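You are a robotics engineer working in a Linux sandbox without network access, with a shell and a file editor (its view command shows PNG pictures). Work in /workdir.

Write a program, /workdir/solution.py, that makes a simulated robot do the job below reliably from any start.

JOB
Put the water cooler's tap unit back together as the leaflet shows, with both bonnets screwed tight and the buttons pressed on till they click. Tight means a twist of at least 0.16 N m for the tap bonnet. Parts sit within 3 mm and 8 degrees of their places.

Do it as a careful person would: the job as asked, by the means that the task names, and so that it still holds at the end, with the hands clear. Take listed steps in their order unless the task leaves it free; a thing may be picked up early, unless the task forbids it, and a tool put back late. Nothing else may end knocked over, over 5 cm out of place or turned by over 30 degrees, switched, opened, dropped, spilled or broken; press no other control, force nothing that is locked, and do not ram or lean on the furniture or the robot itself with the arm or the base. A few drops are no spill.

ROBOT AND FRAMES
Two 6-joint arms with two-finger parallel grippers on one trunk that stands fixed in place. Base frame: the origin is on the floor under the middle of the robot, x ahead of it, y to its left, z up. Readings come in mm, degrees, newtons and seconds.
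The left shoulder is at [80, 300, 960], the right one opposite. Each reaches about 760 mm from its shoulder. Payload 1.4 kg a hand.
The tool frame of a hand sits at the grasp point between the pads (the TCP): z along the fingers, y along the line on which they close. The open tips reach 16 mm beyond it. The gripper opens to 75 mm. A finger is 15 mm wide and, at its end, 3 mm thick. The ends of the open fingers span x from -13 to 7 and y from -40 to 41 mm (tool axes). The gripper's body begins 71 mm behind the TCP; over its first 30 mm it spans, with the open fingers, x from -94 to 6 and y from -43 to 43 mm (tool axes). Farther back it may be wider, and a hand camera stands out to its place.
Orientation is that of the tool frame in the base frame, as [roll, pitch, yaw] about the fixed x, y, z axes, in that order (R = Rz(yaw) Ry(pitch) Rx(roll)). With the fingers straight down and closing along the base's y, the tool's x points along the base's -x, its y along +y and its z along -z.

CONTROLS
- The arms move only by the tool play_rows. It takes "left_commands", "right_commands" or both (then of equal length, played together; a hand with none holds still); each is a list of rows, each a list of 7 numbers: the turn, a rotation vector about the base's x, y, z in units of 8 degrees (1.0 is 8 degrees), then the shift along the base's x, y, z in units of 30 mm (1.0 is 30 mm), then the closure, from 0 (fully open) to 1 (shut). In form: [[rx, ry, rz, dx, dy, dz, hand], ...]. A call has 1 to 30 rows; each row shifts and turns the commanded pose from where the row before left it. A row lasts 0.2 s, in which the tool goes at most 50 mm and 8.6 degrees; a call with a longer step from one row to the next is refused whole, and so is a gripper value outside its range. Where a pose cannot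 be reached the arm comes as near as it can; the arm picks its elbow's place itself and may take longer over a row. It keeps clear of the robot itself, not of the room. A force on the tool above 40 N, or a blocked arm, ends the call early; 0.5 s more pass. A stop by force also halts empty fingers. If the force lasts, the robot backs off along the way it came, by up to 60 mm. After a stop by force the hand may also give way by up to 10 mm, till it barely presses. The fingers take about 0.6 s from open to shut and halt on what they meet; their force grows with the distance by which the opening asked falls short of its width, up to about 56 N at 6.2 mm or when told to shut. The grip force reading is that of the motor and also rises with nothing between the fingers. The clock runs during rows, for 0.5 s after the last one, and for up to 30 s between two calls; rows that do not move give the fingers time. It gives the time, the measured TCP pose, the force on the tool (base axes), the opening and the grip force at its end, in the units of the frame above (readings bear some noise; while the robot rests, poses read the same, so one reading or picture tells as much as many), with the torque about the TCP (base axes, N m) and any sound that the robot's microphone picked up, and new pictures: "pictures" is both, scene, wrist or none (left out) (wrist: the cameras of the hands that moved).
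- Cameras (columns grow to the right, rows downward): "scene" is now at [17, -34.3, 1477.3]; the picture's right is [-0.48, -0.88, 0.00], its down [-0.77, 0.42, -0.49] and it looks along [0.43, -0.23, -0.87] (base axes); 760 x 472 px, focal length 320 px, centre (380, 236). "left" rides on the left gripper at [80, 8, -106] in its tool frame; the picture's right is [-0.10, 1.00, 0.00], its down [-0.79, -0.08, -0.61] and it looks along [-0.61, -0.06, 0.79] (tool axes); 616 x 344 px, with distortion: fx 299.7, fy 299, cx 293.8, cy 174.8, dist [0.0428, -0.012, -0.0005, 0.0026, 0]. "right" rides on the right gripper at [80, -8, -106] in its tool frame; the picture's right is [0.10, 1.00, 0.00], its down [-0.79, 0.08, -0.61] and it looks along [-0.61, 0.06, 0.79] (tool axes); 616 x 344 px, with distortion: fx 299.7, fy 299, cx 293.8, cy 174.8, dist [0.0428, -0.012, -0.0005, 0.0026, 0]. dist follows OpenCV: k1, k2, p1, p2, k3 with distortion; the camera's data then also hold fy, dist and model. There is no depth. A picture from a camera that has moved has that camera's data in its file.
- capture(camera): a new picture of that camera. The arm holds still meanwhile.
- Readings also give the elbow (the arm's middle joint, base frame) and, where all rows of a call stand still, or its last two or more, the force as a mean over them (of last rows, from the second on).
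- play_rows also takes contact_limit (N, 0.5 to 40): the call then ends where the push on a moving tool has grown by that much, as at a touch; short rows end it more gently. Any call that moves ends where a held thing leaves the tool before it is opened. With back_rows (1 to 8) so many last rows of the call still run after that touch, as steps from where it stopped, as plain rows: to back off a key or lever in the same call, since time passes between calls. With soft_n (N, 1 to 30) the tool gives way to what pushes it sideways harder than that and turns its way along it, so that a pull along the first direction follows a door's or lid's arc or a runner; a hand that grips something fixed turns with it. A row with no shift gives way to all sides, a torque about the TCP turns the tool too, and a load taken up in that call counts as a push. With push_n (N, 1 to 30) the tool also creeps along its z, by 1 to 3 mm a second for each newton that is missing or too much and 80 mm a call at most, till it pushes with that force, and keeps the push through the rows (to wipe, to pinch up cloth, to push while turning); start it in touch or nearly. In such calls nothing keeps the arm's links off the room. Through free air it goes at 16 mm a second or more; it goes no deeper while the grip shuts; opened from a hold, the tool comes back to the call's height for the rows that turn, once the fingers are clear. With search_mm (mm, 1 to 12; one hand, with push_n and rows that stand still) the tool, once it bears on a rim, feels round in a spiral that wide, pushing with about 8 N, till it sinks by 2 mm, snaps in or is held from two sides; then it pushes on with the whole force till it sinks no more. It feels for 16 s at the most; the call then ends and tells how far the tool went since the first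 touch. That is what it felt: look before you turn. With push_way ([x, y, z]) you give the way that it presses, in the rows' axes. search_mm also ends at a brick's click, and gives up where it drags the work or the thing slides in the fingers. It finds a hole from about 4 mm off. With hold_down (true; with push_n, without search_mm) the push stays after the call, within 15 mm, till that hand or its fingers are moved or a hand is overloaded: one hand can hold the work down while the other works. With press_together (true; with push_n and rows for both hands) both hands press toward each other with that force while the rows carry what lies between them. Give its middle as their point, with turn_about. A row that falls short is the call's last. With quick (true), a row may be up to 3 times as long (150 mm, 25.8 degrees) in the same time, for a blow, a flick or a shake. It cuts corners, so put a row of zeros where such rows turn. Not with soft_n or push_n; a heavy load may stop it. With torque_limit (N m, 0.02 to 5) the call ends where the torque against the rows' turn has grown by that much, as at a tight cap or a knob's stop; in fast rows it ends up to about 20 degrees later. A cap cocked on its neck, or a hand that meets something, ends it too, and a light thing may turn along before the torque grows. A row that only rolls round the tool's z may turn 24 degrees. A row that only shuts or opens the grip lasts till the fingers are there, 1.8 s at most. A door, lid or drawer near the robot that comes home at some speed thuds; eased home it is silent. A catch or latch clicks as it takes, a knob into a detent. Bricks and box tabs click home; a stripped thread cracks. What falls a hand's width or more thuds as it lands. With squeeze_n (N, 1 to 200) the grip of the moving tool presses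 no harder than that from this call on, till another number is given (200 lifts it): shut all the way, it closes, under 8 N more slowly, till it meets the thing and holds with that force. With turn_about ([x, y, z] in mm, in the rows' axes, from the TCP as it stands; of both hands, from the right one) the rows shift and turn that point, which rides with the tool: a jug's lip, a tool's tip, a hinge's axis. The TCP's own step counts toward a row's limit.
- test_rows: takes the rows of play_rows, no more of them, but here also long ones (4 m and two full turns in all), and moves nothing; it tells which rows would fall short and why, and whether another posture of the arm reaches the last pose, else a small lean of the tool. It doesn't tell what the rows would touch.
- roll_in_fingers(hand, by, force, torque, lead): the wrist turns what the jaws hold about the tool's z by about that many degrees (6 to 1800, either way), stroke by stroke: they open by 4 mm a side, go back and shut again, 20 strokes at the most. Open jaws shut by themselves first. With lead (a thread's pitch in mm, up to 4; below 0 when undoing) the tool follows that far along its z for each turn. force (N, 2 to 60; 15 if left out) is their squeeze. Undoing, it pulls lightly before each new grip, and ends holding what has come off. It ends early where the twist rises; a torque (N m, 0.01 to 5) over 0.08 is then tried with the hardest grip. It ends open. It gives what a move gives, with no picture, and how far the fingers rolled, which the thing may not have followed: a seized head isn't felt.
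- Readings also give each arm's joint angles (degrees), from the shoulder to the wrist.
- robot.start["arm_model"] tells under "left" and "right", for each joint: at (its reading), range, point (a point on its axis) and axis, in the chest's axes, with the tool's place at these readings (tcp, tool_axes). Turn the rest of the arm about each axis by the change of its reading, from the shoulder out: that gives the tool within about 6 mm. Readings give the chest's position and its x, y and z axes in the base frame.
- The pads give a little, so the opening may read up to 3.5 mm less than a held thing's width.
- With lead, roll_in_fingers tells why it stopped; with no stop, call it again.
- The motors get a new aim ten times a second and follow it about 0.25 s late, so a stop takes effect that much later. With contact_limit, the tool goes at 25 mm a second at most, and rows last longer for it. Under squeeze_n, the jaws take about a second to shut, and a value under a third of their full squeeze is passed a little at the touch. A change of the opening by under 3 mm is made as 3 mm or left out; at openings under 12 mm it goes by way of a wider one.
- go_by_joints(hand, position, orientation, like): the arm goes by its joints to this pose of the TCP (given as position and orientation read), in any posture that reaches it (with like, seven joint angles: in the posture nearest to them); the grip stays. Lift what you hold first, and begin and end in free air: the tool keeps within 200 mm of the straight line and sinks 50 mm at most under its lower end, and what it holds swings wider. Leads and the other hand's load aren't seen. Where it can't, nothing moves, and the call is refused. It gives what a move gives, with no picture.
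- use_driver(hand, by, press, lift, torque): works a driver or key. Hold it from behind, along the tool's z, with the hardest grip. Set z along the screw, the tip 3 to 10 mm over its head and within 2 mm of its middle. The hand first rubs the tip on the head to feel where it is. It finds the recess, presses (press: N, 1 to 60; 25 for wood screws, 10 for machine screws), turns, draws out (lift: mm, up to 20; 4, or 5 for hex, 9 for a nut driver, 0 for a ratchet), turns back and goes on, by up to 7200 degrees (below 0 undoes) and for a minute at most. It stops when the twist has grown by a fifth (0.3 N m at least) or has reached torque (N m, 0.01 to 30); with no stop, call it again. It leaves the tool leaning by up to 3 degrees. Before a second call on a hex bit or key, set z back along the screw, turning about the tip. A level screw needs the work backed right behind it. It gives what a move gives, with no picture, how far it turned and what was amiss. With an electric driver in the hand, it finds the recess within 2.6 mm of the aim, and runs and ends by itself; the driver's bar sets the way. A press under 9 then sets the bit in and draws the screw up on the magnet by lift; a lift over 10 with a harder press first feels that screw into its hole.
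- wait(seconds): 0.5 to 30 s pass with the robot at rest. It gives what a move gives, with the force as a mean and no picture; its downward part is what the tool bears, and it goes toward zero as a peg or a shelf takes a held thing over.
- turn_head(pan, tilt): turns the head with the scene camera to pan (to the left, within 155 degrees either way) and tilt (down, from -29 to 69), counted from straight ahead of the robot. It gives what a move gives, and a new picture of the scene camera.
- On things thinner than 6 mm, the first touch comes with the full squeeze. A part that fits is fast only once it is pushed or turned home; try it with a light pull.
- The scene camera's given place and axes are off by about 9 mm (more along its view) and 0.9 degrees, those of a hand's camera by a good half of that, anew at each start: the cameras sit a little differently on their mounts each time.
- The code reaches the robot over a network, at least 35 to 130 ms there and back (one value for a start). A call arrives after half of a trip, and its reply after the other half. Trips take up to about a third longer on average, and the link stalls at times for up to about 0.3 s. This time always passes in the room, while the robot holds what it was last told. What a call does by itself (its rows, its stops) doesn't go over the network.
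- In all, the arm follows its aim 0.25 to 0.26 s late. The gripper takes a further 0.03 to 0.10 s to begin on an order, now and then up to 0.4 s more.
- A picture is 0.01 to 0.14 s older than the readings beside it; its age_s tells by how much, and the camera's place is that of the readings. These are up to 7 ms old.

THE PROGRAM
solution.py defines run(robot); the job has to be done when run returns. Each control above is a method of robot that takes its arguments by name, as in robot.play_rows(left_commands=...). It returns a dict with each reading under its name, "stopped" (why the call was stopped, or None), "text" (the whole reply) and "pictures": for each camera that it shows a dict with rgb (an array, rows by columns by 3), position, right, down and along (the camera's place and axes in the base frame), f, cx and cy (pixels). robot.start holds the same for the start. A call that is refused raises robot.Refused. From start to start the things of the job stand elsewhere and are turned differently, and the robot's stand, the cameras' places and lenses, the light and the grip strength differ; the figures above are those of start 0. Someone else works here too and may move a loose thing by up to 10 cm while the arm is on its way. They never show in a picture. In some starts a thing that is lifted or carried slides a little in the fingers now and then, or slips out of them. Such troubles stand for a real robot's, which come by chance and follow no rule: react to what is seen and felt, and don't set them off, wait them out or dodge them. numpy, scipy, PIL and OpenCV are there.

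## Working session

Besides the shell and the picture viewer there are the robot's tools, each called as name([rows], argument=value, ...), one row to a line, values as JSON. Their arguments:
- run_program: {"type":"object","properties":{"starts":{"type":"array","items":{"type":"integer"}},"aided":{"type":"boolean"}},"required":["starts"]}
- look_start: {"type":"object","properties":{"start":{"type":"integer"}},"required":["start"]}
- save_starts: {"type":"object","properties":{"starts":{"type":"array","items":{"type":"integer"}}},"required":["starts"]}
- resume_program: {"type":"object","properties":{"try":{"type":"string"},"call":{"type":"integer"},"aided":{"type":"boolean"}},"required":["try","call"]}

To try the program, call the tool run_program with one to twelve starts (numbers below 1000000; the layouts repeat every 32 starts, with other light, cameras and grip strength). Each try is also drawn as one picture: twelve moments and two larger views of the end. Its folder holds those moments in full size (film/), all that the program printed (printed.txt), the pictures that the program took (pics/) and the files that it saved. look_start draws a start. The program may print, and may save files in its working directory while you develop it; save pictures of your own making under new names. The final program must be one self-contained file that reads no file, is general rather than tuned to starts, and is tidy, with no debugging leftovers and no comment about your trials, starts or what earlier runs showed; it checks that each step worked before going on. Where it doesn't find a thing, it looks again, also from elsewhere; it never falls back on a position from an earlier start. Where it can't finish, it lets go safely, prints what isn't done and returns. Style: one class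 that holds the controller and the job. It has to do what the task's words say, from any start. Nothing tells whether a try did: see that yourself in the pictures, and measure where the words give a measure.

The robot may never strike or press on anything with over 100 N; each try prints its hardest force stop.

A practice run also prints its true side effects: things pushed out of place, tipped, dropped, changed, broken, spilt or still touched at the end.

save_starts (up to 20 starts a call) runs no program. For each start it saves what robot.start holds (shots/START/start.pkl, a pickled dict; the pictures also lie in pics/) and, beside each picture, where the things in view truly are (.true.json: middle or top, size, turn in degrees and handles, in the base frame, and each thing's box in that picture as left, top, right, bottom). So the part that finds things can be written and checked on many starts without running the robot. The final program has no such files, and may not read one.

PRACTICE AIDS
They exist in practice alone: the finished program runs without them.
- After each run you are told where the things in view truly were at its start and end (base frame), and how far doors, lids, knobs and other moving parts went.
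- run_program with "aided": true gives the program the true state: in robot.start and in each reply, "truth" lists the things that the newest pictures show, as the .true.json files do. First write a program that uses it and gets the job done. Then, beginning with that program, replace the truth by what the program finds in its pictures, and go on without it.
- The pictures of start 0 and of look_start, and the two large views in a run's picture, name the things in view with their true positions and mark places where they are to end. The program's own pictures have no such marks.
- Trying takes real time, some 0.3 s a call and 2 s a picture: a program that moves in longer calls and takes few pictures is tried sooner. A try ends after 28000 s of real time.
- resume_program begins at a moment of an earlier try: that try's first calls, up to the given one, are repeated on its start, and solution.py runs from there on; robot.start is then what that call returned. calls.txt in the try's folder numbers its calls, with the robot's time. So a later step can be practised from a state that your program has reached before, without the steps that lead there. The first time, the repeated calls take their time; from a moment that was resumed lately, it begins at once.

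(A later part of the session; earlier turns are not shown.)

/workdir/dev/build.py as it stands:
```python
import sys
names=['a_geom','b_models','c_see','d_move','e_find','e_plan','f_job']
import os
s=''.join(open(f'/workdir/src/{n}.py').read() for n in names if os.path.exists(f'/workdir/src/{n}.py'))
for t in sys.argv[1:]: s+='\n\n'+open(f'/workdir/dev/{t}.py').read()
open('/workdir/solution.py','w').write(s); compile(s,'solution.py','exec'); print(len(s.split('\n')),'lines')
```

```bash
cd /workdir && cat src/d_move.py; cat dev/x_run.py dev/x_e4.py dev/sm.sh dev/lg.sh
```

```text
    # ------------------------------------------------------------ room to move

    def obstacles(self, hand, without=()):
        """All that this hand's arm must not touch. A loose plunger tips easily and gets more room."""
        boxes = [bounds(self.where(self.mat), TABLE_TOP), bounds(np.eye(4), HEAD_POST), PLATE_ROOM]
        for thing in self.things:
            if thing.known and thing.parent is not hand and not any(thing is other for other in without):
                frame, margin = self.where(thing), 4 * (thing.name == 'plunger' and thing.parent is self.mat)
                boxes += [bounds(frame, piece.corners, margin) for piece in thing.model.walls]
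        other = self.other(hand)
        for centre, radius in zip(arm_balls(self.links(other)), ARM_BALLS[:, 4]):
            boxes.append(bounds(shift(*centre), lathe((radius, -radius), (radius, radius), sides=4)))
        return np.array(boxes)

    def other(self, hand):
        return self.hands[hand is self.hands[0]]

    def hand_points(self, opening, load=None, grasp=None):
        """Surface of the hand and its load in the tool's frame, each point with the room it needs."""
        tip, rest, palm = self.skins['hand']
        finger = np.vstack([tip, rest]) + [0, opening / 2, 0, 0]
        points = [finger, finger * [1, -1, 1, 1], palm]
        if load is not None:
            surface = carry(self.local(load) if grasp is None else grasp, self.skins[load.kind])
            points.append(np.pad(surface, ((0, 0), (0, 1))))
        return np.vstack(points)

    def clearance(self, hand, joints, points, obstacles, enough=40.0):
        """Least room round the arm and the hand's points.

        The wrist must also stay ahead of the shoulder, a load over the table, and the hand off the robot's
        plate by the readings too, since the robot goes by those.
        """
        frames = self.links(hand, joints)
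        ahead = (frames[4] - frames[0])[:3, 3] @ frames[0, :3, 0]
        arm = min((distances(obstacles, arm_balls(frames)[3:]) - ARM_BALLS[3:, 4]).min(), ahead - 50)
        if hand.held:
            arm = min(arm, max(frames[-1, 0, 3] - self.local(self.mat)[0, 3] - TABLE_EDGE - 18, 8))
        if frames[-1, 0, 3] < 330:
            read = forward(hand.shoulder, joints - self.joint_error(hand))[-1]
            arm = min(arm, distances(PLATE_ROOM[None], carry(read, points[:, :3])).min() + 2)
        middle = (points[:, :3].min(0) + points[:, :3].max(0)) / 2
        size = np.linalg.norm(points[:, :3] - middle, axis=1).max()
        near = distances(obstacles, carry(frames[-1], [middle]))[:, 0] < size + enough
        if arm < 0 or not near.any():
            return min(arm, enough)
        return min(arm, enough, (distances(obstacles[near], carry(frames[-1], points[:, :3])) - points[:, 3]).min())

    def reach(self, hand, frame):
        """True joint angles for a tool pose, or None."""
        joints = backward(self.base(hand), frame)
        return joints if self.spare(hand, joints, frame) > 0 else None

    def spare(self, hand, joints, frame):
        """Degrees left to a joint's limit, or to where a straight elbow makes the readings useless."""
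        left = slack(joints - self.joint_error(hand))
        if left > 0:
            unshifted = backward(hand.shoulder, frame)
            straighter, other = sorted((unshifted[2], joints[2]))
            left = min(left, slack(unshifted) + 2 * DEG, 15 * DEG + 1.3 * straighter - other)
        return left / DEG

    def way_is_free(self, hand, start, goal, points, obstacles, margins, wanted):
        """Walks a straight line of joint angles in strides that the clearance allows.

        The room needed grows from the margins at the two ends to what is wanted.
        """
        sweep = max(np.abs(goal - start) @ [750, 750, 500, 320, 250, 130], 1)
        share = 0
        while share < 1:
            need = min(min(margins + 0.004 * wanted * sweep * np.array([share, 1 - share])), wanted)
            room = self.clearance(hand, start + share * (goal - start), points, obstacles, 70)
            if room < need:
                return False
            share += max(1.5 * (room - need), 12) / sweep
        return True

    def find_way(self, hand, goal, wanted):
        """Corners of a way from the present joint angles to the goal that leaves the room wanted, or None."""
        start, obstacles = self.true_joints(hand), self.obstacles(hand)
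        points, random = self.hand_points(hand.opening, hand.held), self.random
        ends = [self.clearance(hand, joints, points, obstacles) - 3 for joints in (start, goal)]
        if self.way_is_free(hand, start, goal, points, obstacles, ends, wanted):
            return [goal]
        trees = [[([start], ends[0])], [([goal], ends[1])]]
        for attempt in range(900):
            mine, theirs = trees[attempt % 2], trees[1 - attempt % 2]
            path, margin = mine[random.integers(len(mine)) if attempt > 24 else 0]
            if attempt % 6 > 3:
                via = path[-1] + random.uniform(0, 0.7) * (theirs[0][0][0] - path[-1])
                via += random.normal([0, -14, -8, 0, 0, 0], [12, 14, 14, 20, 12, 15]) * DEG * random.uniform(0.3, 1.6)
            else:
                step = random.normal([-50, 0, 55], [45, 35, 55]) if attempt % 6 < 2 else random.normal([-10, 0, 15], [20, 70, 25])
                via = backward(self.base(hand), shift(*step * random.uniform(0.5, 1.6)) @ self.links(hand, path[-1])[-1])
            if (slack(via - self.joint_error(hand)) < DEG or self.clearance(hand, via, points, obstacles) < wanted + 3
                    or not self.way_is_free(hand, path[-1], via, points, obstacles, (margin, wanted), wanted)):
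                continue
            mine.append((path + [via], wanted))
            for rest, last in sorted(theirs, key=lambda node: len(node[0]) + np.linalg.norm(node[0][-1] - via))[:4]:
                if self.way_is_free(hand, via, rest[-1], points, obstacles, (wanted, last), wanted):
                    way = path + [via] + rest[::-1]
                    return (way[::-1] if attempt % 2 else way)[1:]
        return None

    # ------------------------------------------------------------ moving

    def set_up_motion(self, start):
        def padded(points, room):
            return np.pad(points, ((0, 0), (0, 1)), constant_values=room)

        tip, *rest = FINGERS[0].pieces
        self.skins = {kind: skin(model.walls, 10 if model.radius > 50 else 6) for kind, model in SHAPES.items()}
        self.skins['hand'] = padded(skin([tip], 4), 0), padded(skin(rest, 10), 1), padded(skin(PALM.pieces + STALK.pieces, 12), 2)
        for hand in self.hands:
            hand.command, hand.closure = self.tool_reading(hand, start), 0.0
            hand.sag, hand.friction = np.zeros(6), FRICTION.copy()
        self.reply, self.sounds, self.random = start, '', np.random.default_rng(1)

    def take_reply(self, reply):
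        self.reply = reply
        self.sounds += str(reply.get('heard', ''))
        for hand in self.hands:
            self.note_posture(hand, self.tool_reading(hand, reply), reply[hand.name + '_opening'])
        return reply

    def play(self, hand, aims, **options):
        """Sends joint aims as rows, in the hundredths of a degree and tenths of a mm that the robot counts.

        Returns whether all of them ran, and raises where a held part is lost on the way.
        """
        steps, last = [], backward(hand.shoulder, hand.command)
        for aim in aims:
            count = int(np.nan_to_num(np.abs(aim - last) @ ARM_SWEEP) / 100) + 1
            steps += list(np.linspace(np.where(np.isnan(last), aim, last), aim, count + 1)[1:])
            last = aim
        rows = []
        for aim in steps:
            frame = forward(hand.shoulder, aim)[-1]
            spin, step = rotation_vector(frame @ inverse(hand.command)) / DEG, (frame - hand.command)[:3, 3]
            count = int(max(np.linalg.norm(spin) / 8, np.linalg.norm(step) / 45)) + 1
            spin, step = (spin / count).round(2), (step / count).round(1)
            rows += [[*map(float, spin / 8), *map(float, step / 30), hand.closure]] * count
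            hand.command = pose(turn(count * spin * DEG) @ hand.command, hand.command[:3, 3] + count * step)
        done = True
        while rows and done:
            reply = self.take_reply(self.robot.play_rows(**{hand.name + '_commands': rows[:30]}, **options))
            done = not (reply['stopped'] or 'commanded pose is now' in reply['text'] or 'out of reach' in reply['text'])
            rows, hand.command = rows[30:], hand.command if done else self.tool_reading(hand, reply)
        if hand.held:
            self.insist(self.grips(hand, hand.move.grasp.width), f'the {hand.held.name} slipped out')
        return done

    def pinches(self, hand):
        return hand.opening > 1 and self.reply[hand.name + '_finger_force'] > 3

    def grips(self, hand, width):
        return self.pinches(hand) and width - 4.5 < hand.opening < width + 2

    def follow(self, hand, path, learn=True, lead=0, **options):
        """Runs along true joint angles, leading each joint by its friction, its play and the force wanted.

        What a joint then lags tells of its sag after a long move, and after a short one of its friction too.
        """
        path = np.array([self.true_joints(hand), *path])
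        steps = np.diff(path, axis=0)
        way = np.tanh(steps / (0.03 * DEG)) * (np.ptp(path, axis=0) > 0.1 * DEG)
        aims = path[1:] - self.joint_error(hand) + hand.sag + way * hand.friction + lead
        aims = (aims + way * BACKLASH + np.abs(way) * hand.lash).clip(JOINT_LOW - 2 * DEG, JOINT_HIGH + 2 * DEG)
        done, last = self.play(hand, aims, **options), steps[-3:].sum(0)
        if done:
            hand.lash = np.where(np.abs(last) > 0.8 * DEG, -np.sign(last) * BACKLASH, hand.lash)
        if done and learn:
            lag = aims[-1] - hand.joints - hand.sag - way[-1] * hand.friction
            far = min(np.ptp(path, axis=0).max() / (25 * DEG), 1)
            lag = lag.clip(-(0.5 + far) * DEG, (0.5 + far) * DEG) * (np.abs(way[-1]) > 0.9)
            hand.sag += (0.3 + 0.4 * far) * lag
            hand.friction = (hand.friction + 0.17 * (1 - far) * lag * way[-1]).clip(0.4 * FRICTION, 1.7 * FRICTION)
        return done

    def travel(self, hand, frame, rooms=ROOMS):
        """Goes to a tool pose by a free way. Returns whether it got there."""
        goal = self.reach(hand, frame)
        return goal is not None and self.go(hand, goal, rooms)

    def go(self, hand, joints, rooms=ROOMS):
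        """Takes the widest way that it finds, and a narrow one more slowly."""
        for room in rooms:
            way = self.find_way(hand, joints, room)
            if way:
                break
        else:
            return False
        path, last = [], self.true_joints(hand)
        for corner in way:
            count = int(np.abs(corner - last) @ ARM_SWEEP / (room * (2 if hand.held else 3.2))) + 2
            shares = np.linspace(0, 1, count + 1)[1:, None]
            path += list(last + (0.3 * (1 - np.cos(np.pi * shares)) + 0.4 * shares) * (corner - last))
            last = corner
        return self.follow(hand, path)

    def line(self, hand, goal, start=None, about=(0, 0, 0), stride=6.0):
        """Joint angles along a straight line of a point on the tool."""
        start = self.where(hand) if start is None else start
        first, last = carry(start, about), carry(goal, about)
        spin = rotation_vector(goal @ inverse(start))
        count = int(max(np.linalg.norm(last - first), 90 * np.linalg.norm(spin)) / stride) + 1
        return [backward(self.base(hand), pose(turn(share * spin) @ start, first + share * (last - first))
                         @ shift(*-np.array(about))) for share in np.linspace(0, 1, count + 1)[1:]]

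    def glide(self, hand, goal, about=(0, 0, 0), stride=6.0, **options):
        path = self.line(hand, goal, about=about, stride=stride)
        return not np.isnan(path).any() and self.follow(hand, path, **options)

    def miss(self, hand, goal, about):
        here = self.where(hand)
        return np.r_[rotation_vector(goal @ inverse(here)), carry(goal, about) - carry(here, about)]

    def nudge(self, hand, goal, about, allowed, **options):
        """Small move with as few joints as will do, since each joint that slips adds its own error."""
        joints, scale = self.true_joints(hand), np.array(allowed) * [DEG, DEG, DEG, 1, 1, 1]
        frames = self.links(hand, joints)
        rates = joint_twists(frames, carry(frames[-1], about)) / scale[:, None]
        wanted, options_by_cost = self.miss(hand, goal, about) / scale, []
        for pattern in range(1, 64):
            used = pattern >> np.arange(6) & 1 > 0
            step = np.zeros(6)
            step[used] = np.linalg.lstsq(rates[:, used], wanted, rcond=1e-4)[0]
            scatter = used * np.where(np.abs(step) < 0.25 * DEG, 0.17, 0.12) * DEG
            cost = ((rates @ step - wanted) ** 2).sum() + ((rates * scatter) ** 2).sum() + ((step / (4 * DEG)) ** 2).sum()
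            options_by_cost.append((slack(hand.joints + step) < min(slack(hand.joints), -DEG), cost, pattern, step))
        step = min(options_by_cost)[-1]
        count = int(np.linalg.norm(wanted[3:] * scale[3:]) / 5) + 1
        return self.follow(hand, joints + np.linspace(0, 1, count + 1)[1:, None] * step, **options)

    def settle(self, hand, goal, about=(0, 0, 0), allowed=(1, 1, 1.5, 0.7, 0.7, 1), tries=8, **options):
        """Nudges till the tool's turn (degrees) and a point's place miss by no more than allowed.

        Gives up where something holds the hand back.
        """
        scale, gaps = np.array(allowed) * [DEG, DEG, DEG, 1, 1, 1], []
        for attempt in range(tries + 1):
            miss = self.miss(hand, goal, about)
            if np.abs(miss / scale).max() < 1 + 0.06 * attempt:
                return True
            gaps.append(miss[3:])
            held_back = attempt > 1 and np.dot(gaps[-3:], unit(gaps[-3])).min() > max(4, 0.6 * np.linalg.norm(gaps[-3]))
            if attempt == tries or held_back or not self.nudge(hand, goal, about, allowed, **options):
                return False

    def set_opening(self, hand, opening, **options):
        hand.closure = float(np.clip(1 - opening / 75, 0, 1))
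        rows = [[0.0] * 6 + [hand.closure]] * 2
        return self.take_reply(self.robot.play_rows(**{hand.name + '_commands': rows}, **options))

    def look(self, camera):
        return self.open_view(camera.name, self.robot.capture(camera=camera.name)['pictures'][camera.name])

    def press(self, hand, force, point, **options):
        """Pushes down at a point of the tool by bending the soft joints."""
        joints = self.true_joints(hand)
        ramp = np.linspace(0.2, 1, 6)[:, None] * self.bend(hand, joints, force, point)
        return self.follow(hand, [joints] * len(ramp), learn=False, lead=ramp, **options)

    def bend(self, hand, joints, force, point):
        frames = self.links(hand, joints)
        return -force * joint_twists(frames, carry(frames[-1], point))[5] / STIFFNESS

    def let_up(self, hand):
        self.follow(hand, [self.true_joints(hand)] * 2, learn=False)

    @staticmethod
    def insist(condition, trouble):
        if not condition:
            raise RuntimeError(trouble)

    def park(self, hand):
        joints = np.array([40 * hand.side, 3, 88, 72, 0, 0]) * DEG
        if np.abs(hand.joints - joints).max() > 5 * DEG:
            self.insist(self.go(hand, joints + self.joint_error(hand)), f'the {hand.name} hand did not get out of the way')
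KEEP=True
def run(robot):
    j=Dev(Wrap(robot)); guarded(j,j.run)
KEEP=True
class Drop(Dev):
    armed=False; drops=(); step=None
    def install(s,name,side):
        s.step=(name,side); return super().install(name,side)
    def go(s,hand,joints,rooms=ROOMS):
        s.armed=bool(hand.held) and s.step in s.drops
        return super().go(hand,joints,rooms)
    def follow(s,hand,path,learn=True,lead=0,**o):
        if not s.armed: return super().follow(hand,path,learn,lead,**o)
        s.armed=False; s.drops.remove(s.step); k=min(len(path),int(s.dice.integers(2,16)))
        super().follow(hand,path[:k]); log('DROP',s.step,k,'of',len(path),s.where(hand.held)[:3,3]-s.where(s.unit)[:3,3])
        s.set_opening(hand,hand.opening+14); s.robot.wait(seconds=1); s.set_opening(hand,0); s.let_up(hand); return False
def run(robot):
    j=Drop(Wrap(robot)); j.dice=np.random.default_rng(int(robot.start['pictures']['scene']['rgb'].sum()))
    j.drops=[STEPS[i] for i in j.dice.choice(len(STEPS),4,replace=False)]; log('drops',j.drops)
    def go():
        for st in STEPS: j.install(*st)
        j.assemble([])
    guarded(j,go)
#!/bin/bash
# sm.sh RUN : summary
for d in /workdir/runs/$1*; do echo == $(basename $d) $(tail -1 $d/printed.txt); grep -E "${2:-TROUB|!#|travel|REFUS|NOTHOME|FAILED|Error}" $d/dev.txt | sed -E 's/CHECKPOINT/CK/; s/ +/ /g; s/ d\[.*//; s/rating //; s/ (pan|plunger)@unit.*//' | cut -c1-110; done
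#!/bin/bash
# lg.sh RUN FROM TO : log lines between call numbers
awk -v a=$2 -v b=$3 '{ if (match($0,/#[0-9]+/)) n=substr($0,RSTART+1,RLENGTH-1)+0; if (n>=a && n<=b) print }' /workdir/runs/$1/dev.txt | sed -E 's/ +/ /g; s/\[ /[/g; s/ \]/]/g; s/ T\[[^]]*\]//; s/ op [0-9.]+//; s/(pan|float|grille|seal|plunger|spring|bonnet|button)@/@/' | cut -c1-${4:-150}
```

```bash
cd /workdir && export OMP_NUM_THREADS=1 OPENBLAS_NUM_THREADS=1 && python3 dev/build.py x_dev x_run
```

```text
2353 lines
```

run_program(starts=[49,50,55,56,100], aided=true)

```text
start 49: the program ran to its end; ended at 2354 s after 1345 calls; force stops 0; side effects: none; picture: runs/042_start49/film.png
truly, at the start (base frame, mm): tap seal middle [273.0, 286.0, 751.0], turned -112.0 degrees; tap plunger middle [300.0, 245.0, 766.0], turned 177.0 degrees; tap spring middle [407.0, 300.0, 748.0], turned -41.0 degrees; tap seal middle [351.0, -232.0, 751.0], turned 130.0 degrees; tap plunger middle [363.0, -303.0, 766.0], turned -160.0 degrees; tap spring middle [208.0, -243.0, 748.0], turned -123.0 degrees; drip pan middle [217.0, 100.0, 752.0], turned -85.0 degrees; drip float middle [412.0, -181.0, 752.0], turned -131.0 degrees; drip grille middle [235.0, -125.0, 755.0], turned -90.0 degrees; tap bonnet middle [371.0, 185.0, 757.0], turned -58.0 degrees; blue tap button middle [287.0, 38.0, 748.0], turned 129.0 degrees; tap bonnet middle [196.0, -321.0, 757.0], turned 1.0 degrees; grey tap button middle [304.0, -121.0, 748.0], turned 134.0 degrees; cooler tap unit middle [410.0, -20.0, 829.0], turned -90.0 degrees; tap unit leaflet middle [594.0, -20.0, 973.0], turned -90.0 degrees; yellow plug middle [239.0, 477.0, 745.0], turned -90.0 degrees
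truly, at the end (base frame, mm): drip pan middle [392.0, -20.0, 764.0], turned -90.0 degrees; drip grille middle [392.0, -19.0, 775.0], turned 90.0 degrees; tap bonnet middle [392.0, 32.0, 932.0], turned 115.0 degrees; blue tap button middle [392.0, 31.0, 970.0], turned 110.0 degrees; tap bonnet middle [392.0, -72.0, 932.0], turned 160.0 degrees; grey tap button middle [392.0, -72.0, 970.0], turned 139.0 degrees; cup tube middle [258.0, -515.0, 805.0], turned -90.0 degrees; cup tube middle [402.0, -515.0, 805.0], turned -90.0 degrees; yellow plug middle [239.0, 477.0, 745.0], turned -90.0 degrees; yellow plug middle [239.0, 573.0, 745.0], turned -90.0 degrees; green plug middle [236.0, 637.0, 745.0], turned -90.0 degrees; yellow lead middle [118.0, 525.0, 743.0]; top plate middle [245.0, -800.0, 761.0], turned -90.0 degrees; cup collector base middle [410.0, -800.0, 824.0], turned -90.0 degrees; cup collector leaflet middle [594.0, -800.0, 973.0], turned -90.0 degrees
Trouble: the bonnet has moved
The tap unit is assembled.
calls 1345 cpu 194

start 50: the program ran to its end; ended at 2288 s after 1479 calls; force stops 0; side effects: none; picture: runs/042_start50/film.png
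truly, at the start (base frame, mm): tap seal middle [459.0, -100.0, 751.0], turned -96.0 degrees; tap plunger middle [513.0, 49.0, 766.0], turned -160.0 degrees; tap spring middle [591.0, 147.0, 748.0], turned -70.0 degrees; tap seal middle [459.0, -436.0, 751.0], turned -33.0 degrees; tap plunger middle [463.0, -384.0, 766.0], turned 177.0 degrees; tap spring middle [454.0, -532.0, 748.0], turned -124.0 degrees; drip pan middle [417.0, 40.0, 752.0], turned 91.0 degrees; drip float middle [520.0, -335.0, 752.0], turned 85.0 degrees; drip grille middle [385.0, -225.0, 755.0], turned -90.0 degrees; tap bonnet middle [600.0, 60.0, 757.0], turned 139.0 degrees; blue tap button middle [539.0, 155.0, 748.0], turned -111.0 degrees; tap bonnet middle [575.0, -437.0, 757.0], turned 122.0 degrees; grey tap button middle [472.0, -311.0, 748.0], turned -159.0 degrees; yellow plug middle [389.0, 377.0, 745.0], turned -90.0 degrees; yellow lead middle [268.0, 425.0, 743.0]; yellow plug middle [389.0, 473.0, 745.0], turned -90.0 degrees
truly, at the end (base frame, mm): tap plunger middle [540.0, -173.0, 943.0], turned 169.0 degrees; tap plunger middle [539.0, -68.0, 943.0], turned -141.0 degrees; drip pan middle [539.0, -121.0, 764.0], turned 91.0 degrees; drip grille middle [539.0, -121.0, 775.0], turned 90.0 degrees; tap bonnet middle [540.0, -173.0, 932.0], turned 151.0 degrees; blue tap button middle [539.0, -68.0, 970.0], turned -132.0 degrees; tap bonnet middle [539.0, -69.0, 932.0], turned -156.0 degrees; grey tap button middle [540.0, -173.0, 970.0], turned -148.0 degrees; cup tube middle [408.0, -615.0, 805.0], turned -90.0 degrees; yellow lead middle [268.0, 425.0, 743.0]; green plug middle [387.0, 537.0, 745.0], turned -90.0 degrees; yellow plug middle [389.0, 473.0, 745.0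], turned -90.0 degrees; yellow plug middle [389.0, 377.0, 745.0], turned -90.0 degrees; cup tube middle [552.0, -615.0, 805.0], turned -90.0 degrees
Trouble: the seal did not go home
The tap unit is assembled.
calls 1479 cpu 157

start 55: the program ran to its end; ended at 2111 s after 1366 calls; force stops 0; side effects: none; picture: runs/042_start55/film.png
truly, at the start (base frame, mm): tap seal middle [553.0, 110.0, 751.0], turned 30.0 degrees; tap plunger middle [426.0, 152.0, 766.0], turned 45.0 degrees; tap seal middle [528.0, -336.0, 751.0], turned 115.0 degrees; tap plunger middle [517.0, -191.0, 766.0], turned 45.0 degrees; tap spring middle [395.0, -180.0, 748.0], turned 46.0 degrees; drip pan middle [321.0, 84.0, 752.0], turned -104.0 degrees; drip float middle [558.0, -191.0, 752.0], turned -104.0 degrees; drip grille middle [335.0, -125.0, 755.0], turned -90.0 degrees; tap bonnet middle [521.0, 179.0, 757.0], turned -91.0 degrees; blue tap button middle [536.0, 275.0, 748.0], turned 85.0 degrees; tap bonnet middle [312.0, -291.0, 757.0], turned 10.0 degrees; grey tap button middle [410.0, -130.0, 748.0], turned 72.0 degrees; cup tube middle [358.0, -515.0, 805.0], turned -90.0 degrees; yellow plug middle [339.0, 477.0, 745.0], turned -90.0 degrees; yellow lead middle [218.0, 525.0, 743.0]; yellow plug middle [339.0, 573.0, 745.0], turned -90.0 degrees
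truly, at the end (base frame, mm): tap plunger middle [490.0, 31.0, 943.0], turned 36.0 degrees; tap plunger middle [490.0, -74.0, 943.0], turned 64.0 degrees; drip pan middle [489.0, -22.0, 764.0], turned -90.0 degrees; drip grille middle [489.0, -23.0, 775.0], turned 90.0 degrees; tap bonnet middle [490.0, 30.0, 932.0], turned 162.0 degrees; blue tap button middle [490.0, 31.0, 970.0], turned 49.0 degrees; tap bonnet middle [490.0, -74.0, 932.0], turned -93.0 degrees; grey tap button middle [490.0, -74.0, 970.0], turned -86.0 degrees; cup tube middle [358.0, -515.0, 805.0], turned -90.0 degrees; yellow plug middle [339.0, 477.0, 745.0], turned -90.0 degrees; yellow plug middle [339.0, 573.0, 745.0], turned -90.0 degrees; yellow lead middle [218.0, 525.0, 743.0]; cup tube middle [502.0, -515.0, 805.0], turned -90.0 degrees; green plug middle [337.0, 637.0, 745.0], turned -90.0 degrees; top plate middle [345.0, -800.0, 761.0], turned -90.0 degrees
Trouble: the grey button slipped out
The tap unit is assembled.
calls 1366 cpu 174

start 56: the program ran to its end; ended at 1978 s after 1215 calls; force stops 0; side effects: none; picture: runs/042_start56/film.png
truly, at the start (base frame, mm): tap seal middle [376.0, 327.0, 751.0], turned -51.0 degrees; tap plunger middle [549.0, 313.0, 747.0], turned -30.0 degrees; tap spring middle [407.0, 87.0, 748.0], turned -176.0 degrees; tap seal middle [390.0, -19.0, 751.0], turned 16.0 degrees; tap plunger middle [523.0, -146.0, 766.0], turned -56.0 degrees; tap spring middle [410.0, -265.0, 748.0], turned 74.0 degrees; drip pan middle [327.0, 153.0, 752.0], turned -79.0 degrees; drip float middle [466.0, -125.0, 752.0], turned -11.0 degrees; drip grille middle [335.0, -75.0, 755.0], turned -90.0 degrees; tap bonnet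 middle [313.0, 345.0, 757.0], turned -67.0 degrees; blue tap button middle [614.0, 276.0, 748.0], turned 118.0 degrees; tap bonnet middle [315.0, -290.0, 757.0], turned -69.0 degrees; grey tap button middle [501.0, -268.0, 748.0], turned 168.0 degrees; cooler tap unit middle [510.0, 30.0, 829.0], turned -90.0 degrees; yellow plug middle [339.0, 527.0, 745.0], turned -90.0 degrees; yellow lead middle [218.0, 575.0, 743.0]
truly, at the end (base frame, mm): tap plunger middle [489.0, -23.0, 943.0], turned -119.0 degrees; tap plunger middle [492.0, 81.0, 943.0], turned -45.0 degrees; drip pan middle [491.0, 28.0, 764.0], turned -91.0 degrees; drip grille middle [491.0, 29.0, 775.0], turned -91.0 degrees; tap bonnet middle [492.0, 80.0, 932.0], turned 158.0 degrees; blue tap button middle [492.0, 81.0, 970.0], turned 155.0 degrees; tap bonnet middle [489.0, -23.0, 932.0], turned -147.0 degrees; grey tap button middle [489.0, -23.0, 970.0], turned -153.0 degrees; cup tube middle [358.0, -465.0, 805.0], turned -90.0 degrees; yellow plug middle [339.0, 527.0, 745.0], turned -90.0 degrees; yellow lead middle [218.0, 575.0, 743.0]; cup tube middle [502.0, -465.0, 805.0], turned -90.0 degrees; yellow plug middle [339.0, 623.0, 745.0], turned -90.0 degrees; green plug middle [337.0, 687.0, 745.0], turned -90.0 degrees; top plate middle [345.0, -750.0, 761.0], turned -90.0 degrees; cup collector base middle [510.0, -750.0, 824.0], turned -90.0 degrees
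The tap unit is assembled.
calls 1215 cpu 133

start 100: the program ran to its end; ended at 2179 s after 1253 calls; force stops 0; side effects: none; picture: runs/042_start100/film.png
truly, at the start (base frame, mm): tap seal middle [478.0, 256.0, 751.0], turned -165.0 degrees; tap plunger middle [594.0, 126.0, 766.0], turned -175.0 degrees; tap spring middle [687.0, 296.0, 748.0], turned -109.0 degrees; tap seal middle [477.0, -241.0, 751.0], turned -98.0 degrees; tap plunger middle [372.0, -50.0, 766.0], turned -142.0 degrees; tap spring middle [557.0, -337.0, 748.0], turned 134.0 degrees; drip pan middle [428.0, 107.0, 752.0], turned 63.0 degrees; drip float middle [508.0, -363.0, 752.0], turned -90.0 degrees; drip grille middle [435.0, -125.0, 755.0], turned -90.0 degrees; tap bonnet middle [561.0, 210.0, 757.0], turned 167.0 degrees; blue tap button middle [752.0, 217.0, 748.0], turned 32.0 degrees; tap bonnet middle [604.0, -180.0, 757.0], turned -79.0 degrees; grey tap button middle [700.0, -254.0, 748.0], turned -9.0 degrees; yellow lead middle [318.0, 525.0, 743.0]; cup tube middle [458.0, -515.0, 805.0], turned -90.0 degrees; yellow plug middle [439.0, 477.0, 745.0], turned -90.0 degrees
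truly, at the end (base frame, mm): drip pan middle [591.0, -21.0, 764.0], turned 90.0 degrees; drip grille middle [591.0, -22.0, 775.0], turned -90.0 degrees; tap bonnet middle [592.0, 32.0, 932.0], turned 157.0 degrees; blue tap button middle [752.0, 217.0, 748.0], turned 32.0 degrees; tap bonnet middle [592.0, -72.0, 932.0], turned -163.0 degrees; grey tap button middle [700.0, -254.0, 748.0], turned -9.0 degrees; cup tube middle [458.0, -515.0, 805.0], turned -90.0 degrees; yellow lead middle [318.0, 525.0, 743.0]; yellow plug middle [439.0, 477.0, 745.0], turned -90.0 degrees; yellow plug middle [439.0, 573.0, 745.0], turned -90.0 degrees; green plug middle [437.0, 637.0, 745.0], turned -90.0 degrees; cup tube middle [602.0, -515.0, 805.0], turned -90.0 degrees; top plate middle [445.0, -800.0, 761.0], turned -90.0 degrees
Trouble: found no way to grasp the blue button and seat it
Trouble: found no way to grasp the blue button and seat it
Trouble: found no way to grasp the blue button and seat it
Trouble: found no way to grasp the blue button and seat it
Trouble: found no way to grasp the blue button and seat it
Trouble: found no way to grasp the blue button and seat it
Trouble: found no way to grasp the blue button and seat it
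Trouble: found no way to grasp the blue button and seat it
Trouble: found no way to grasp the blue button and seat it
Trouble: found no way to grasp the blue button and seat it
Trouble: found no way to grasp the blue button and seat it
Trouble: found no way to grasp the blue button and seat it
Not done: blue button, grey button
calls 1253 cpu 205
```

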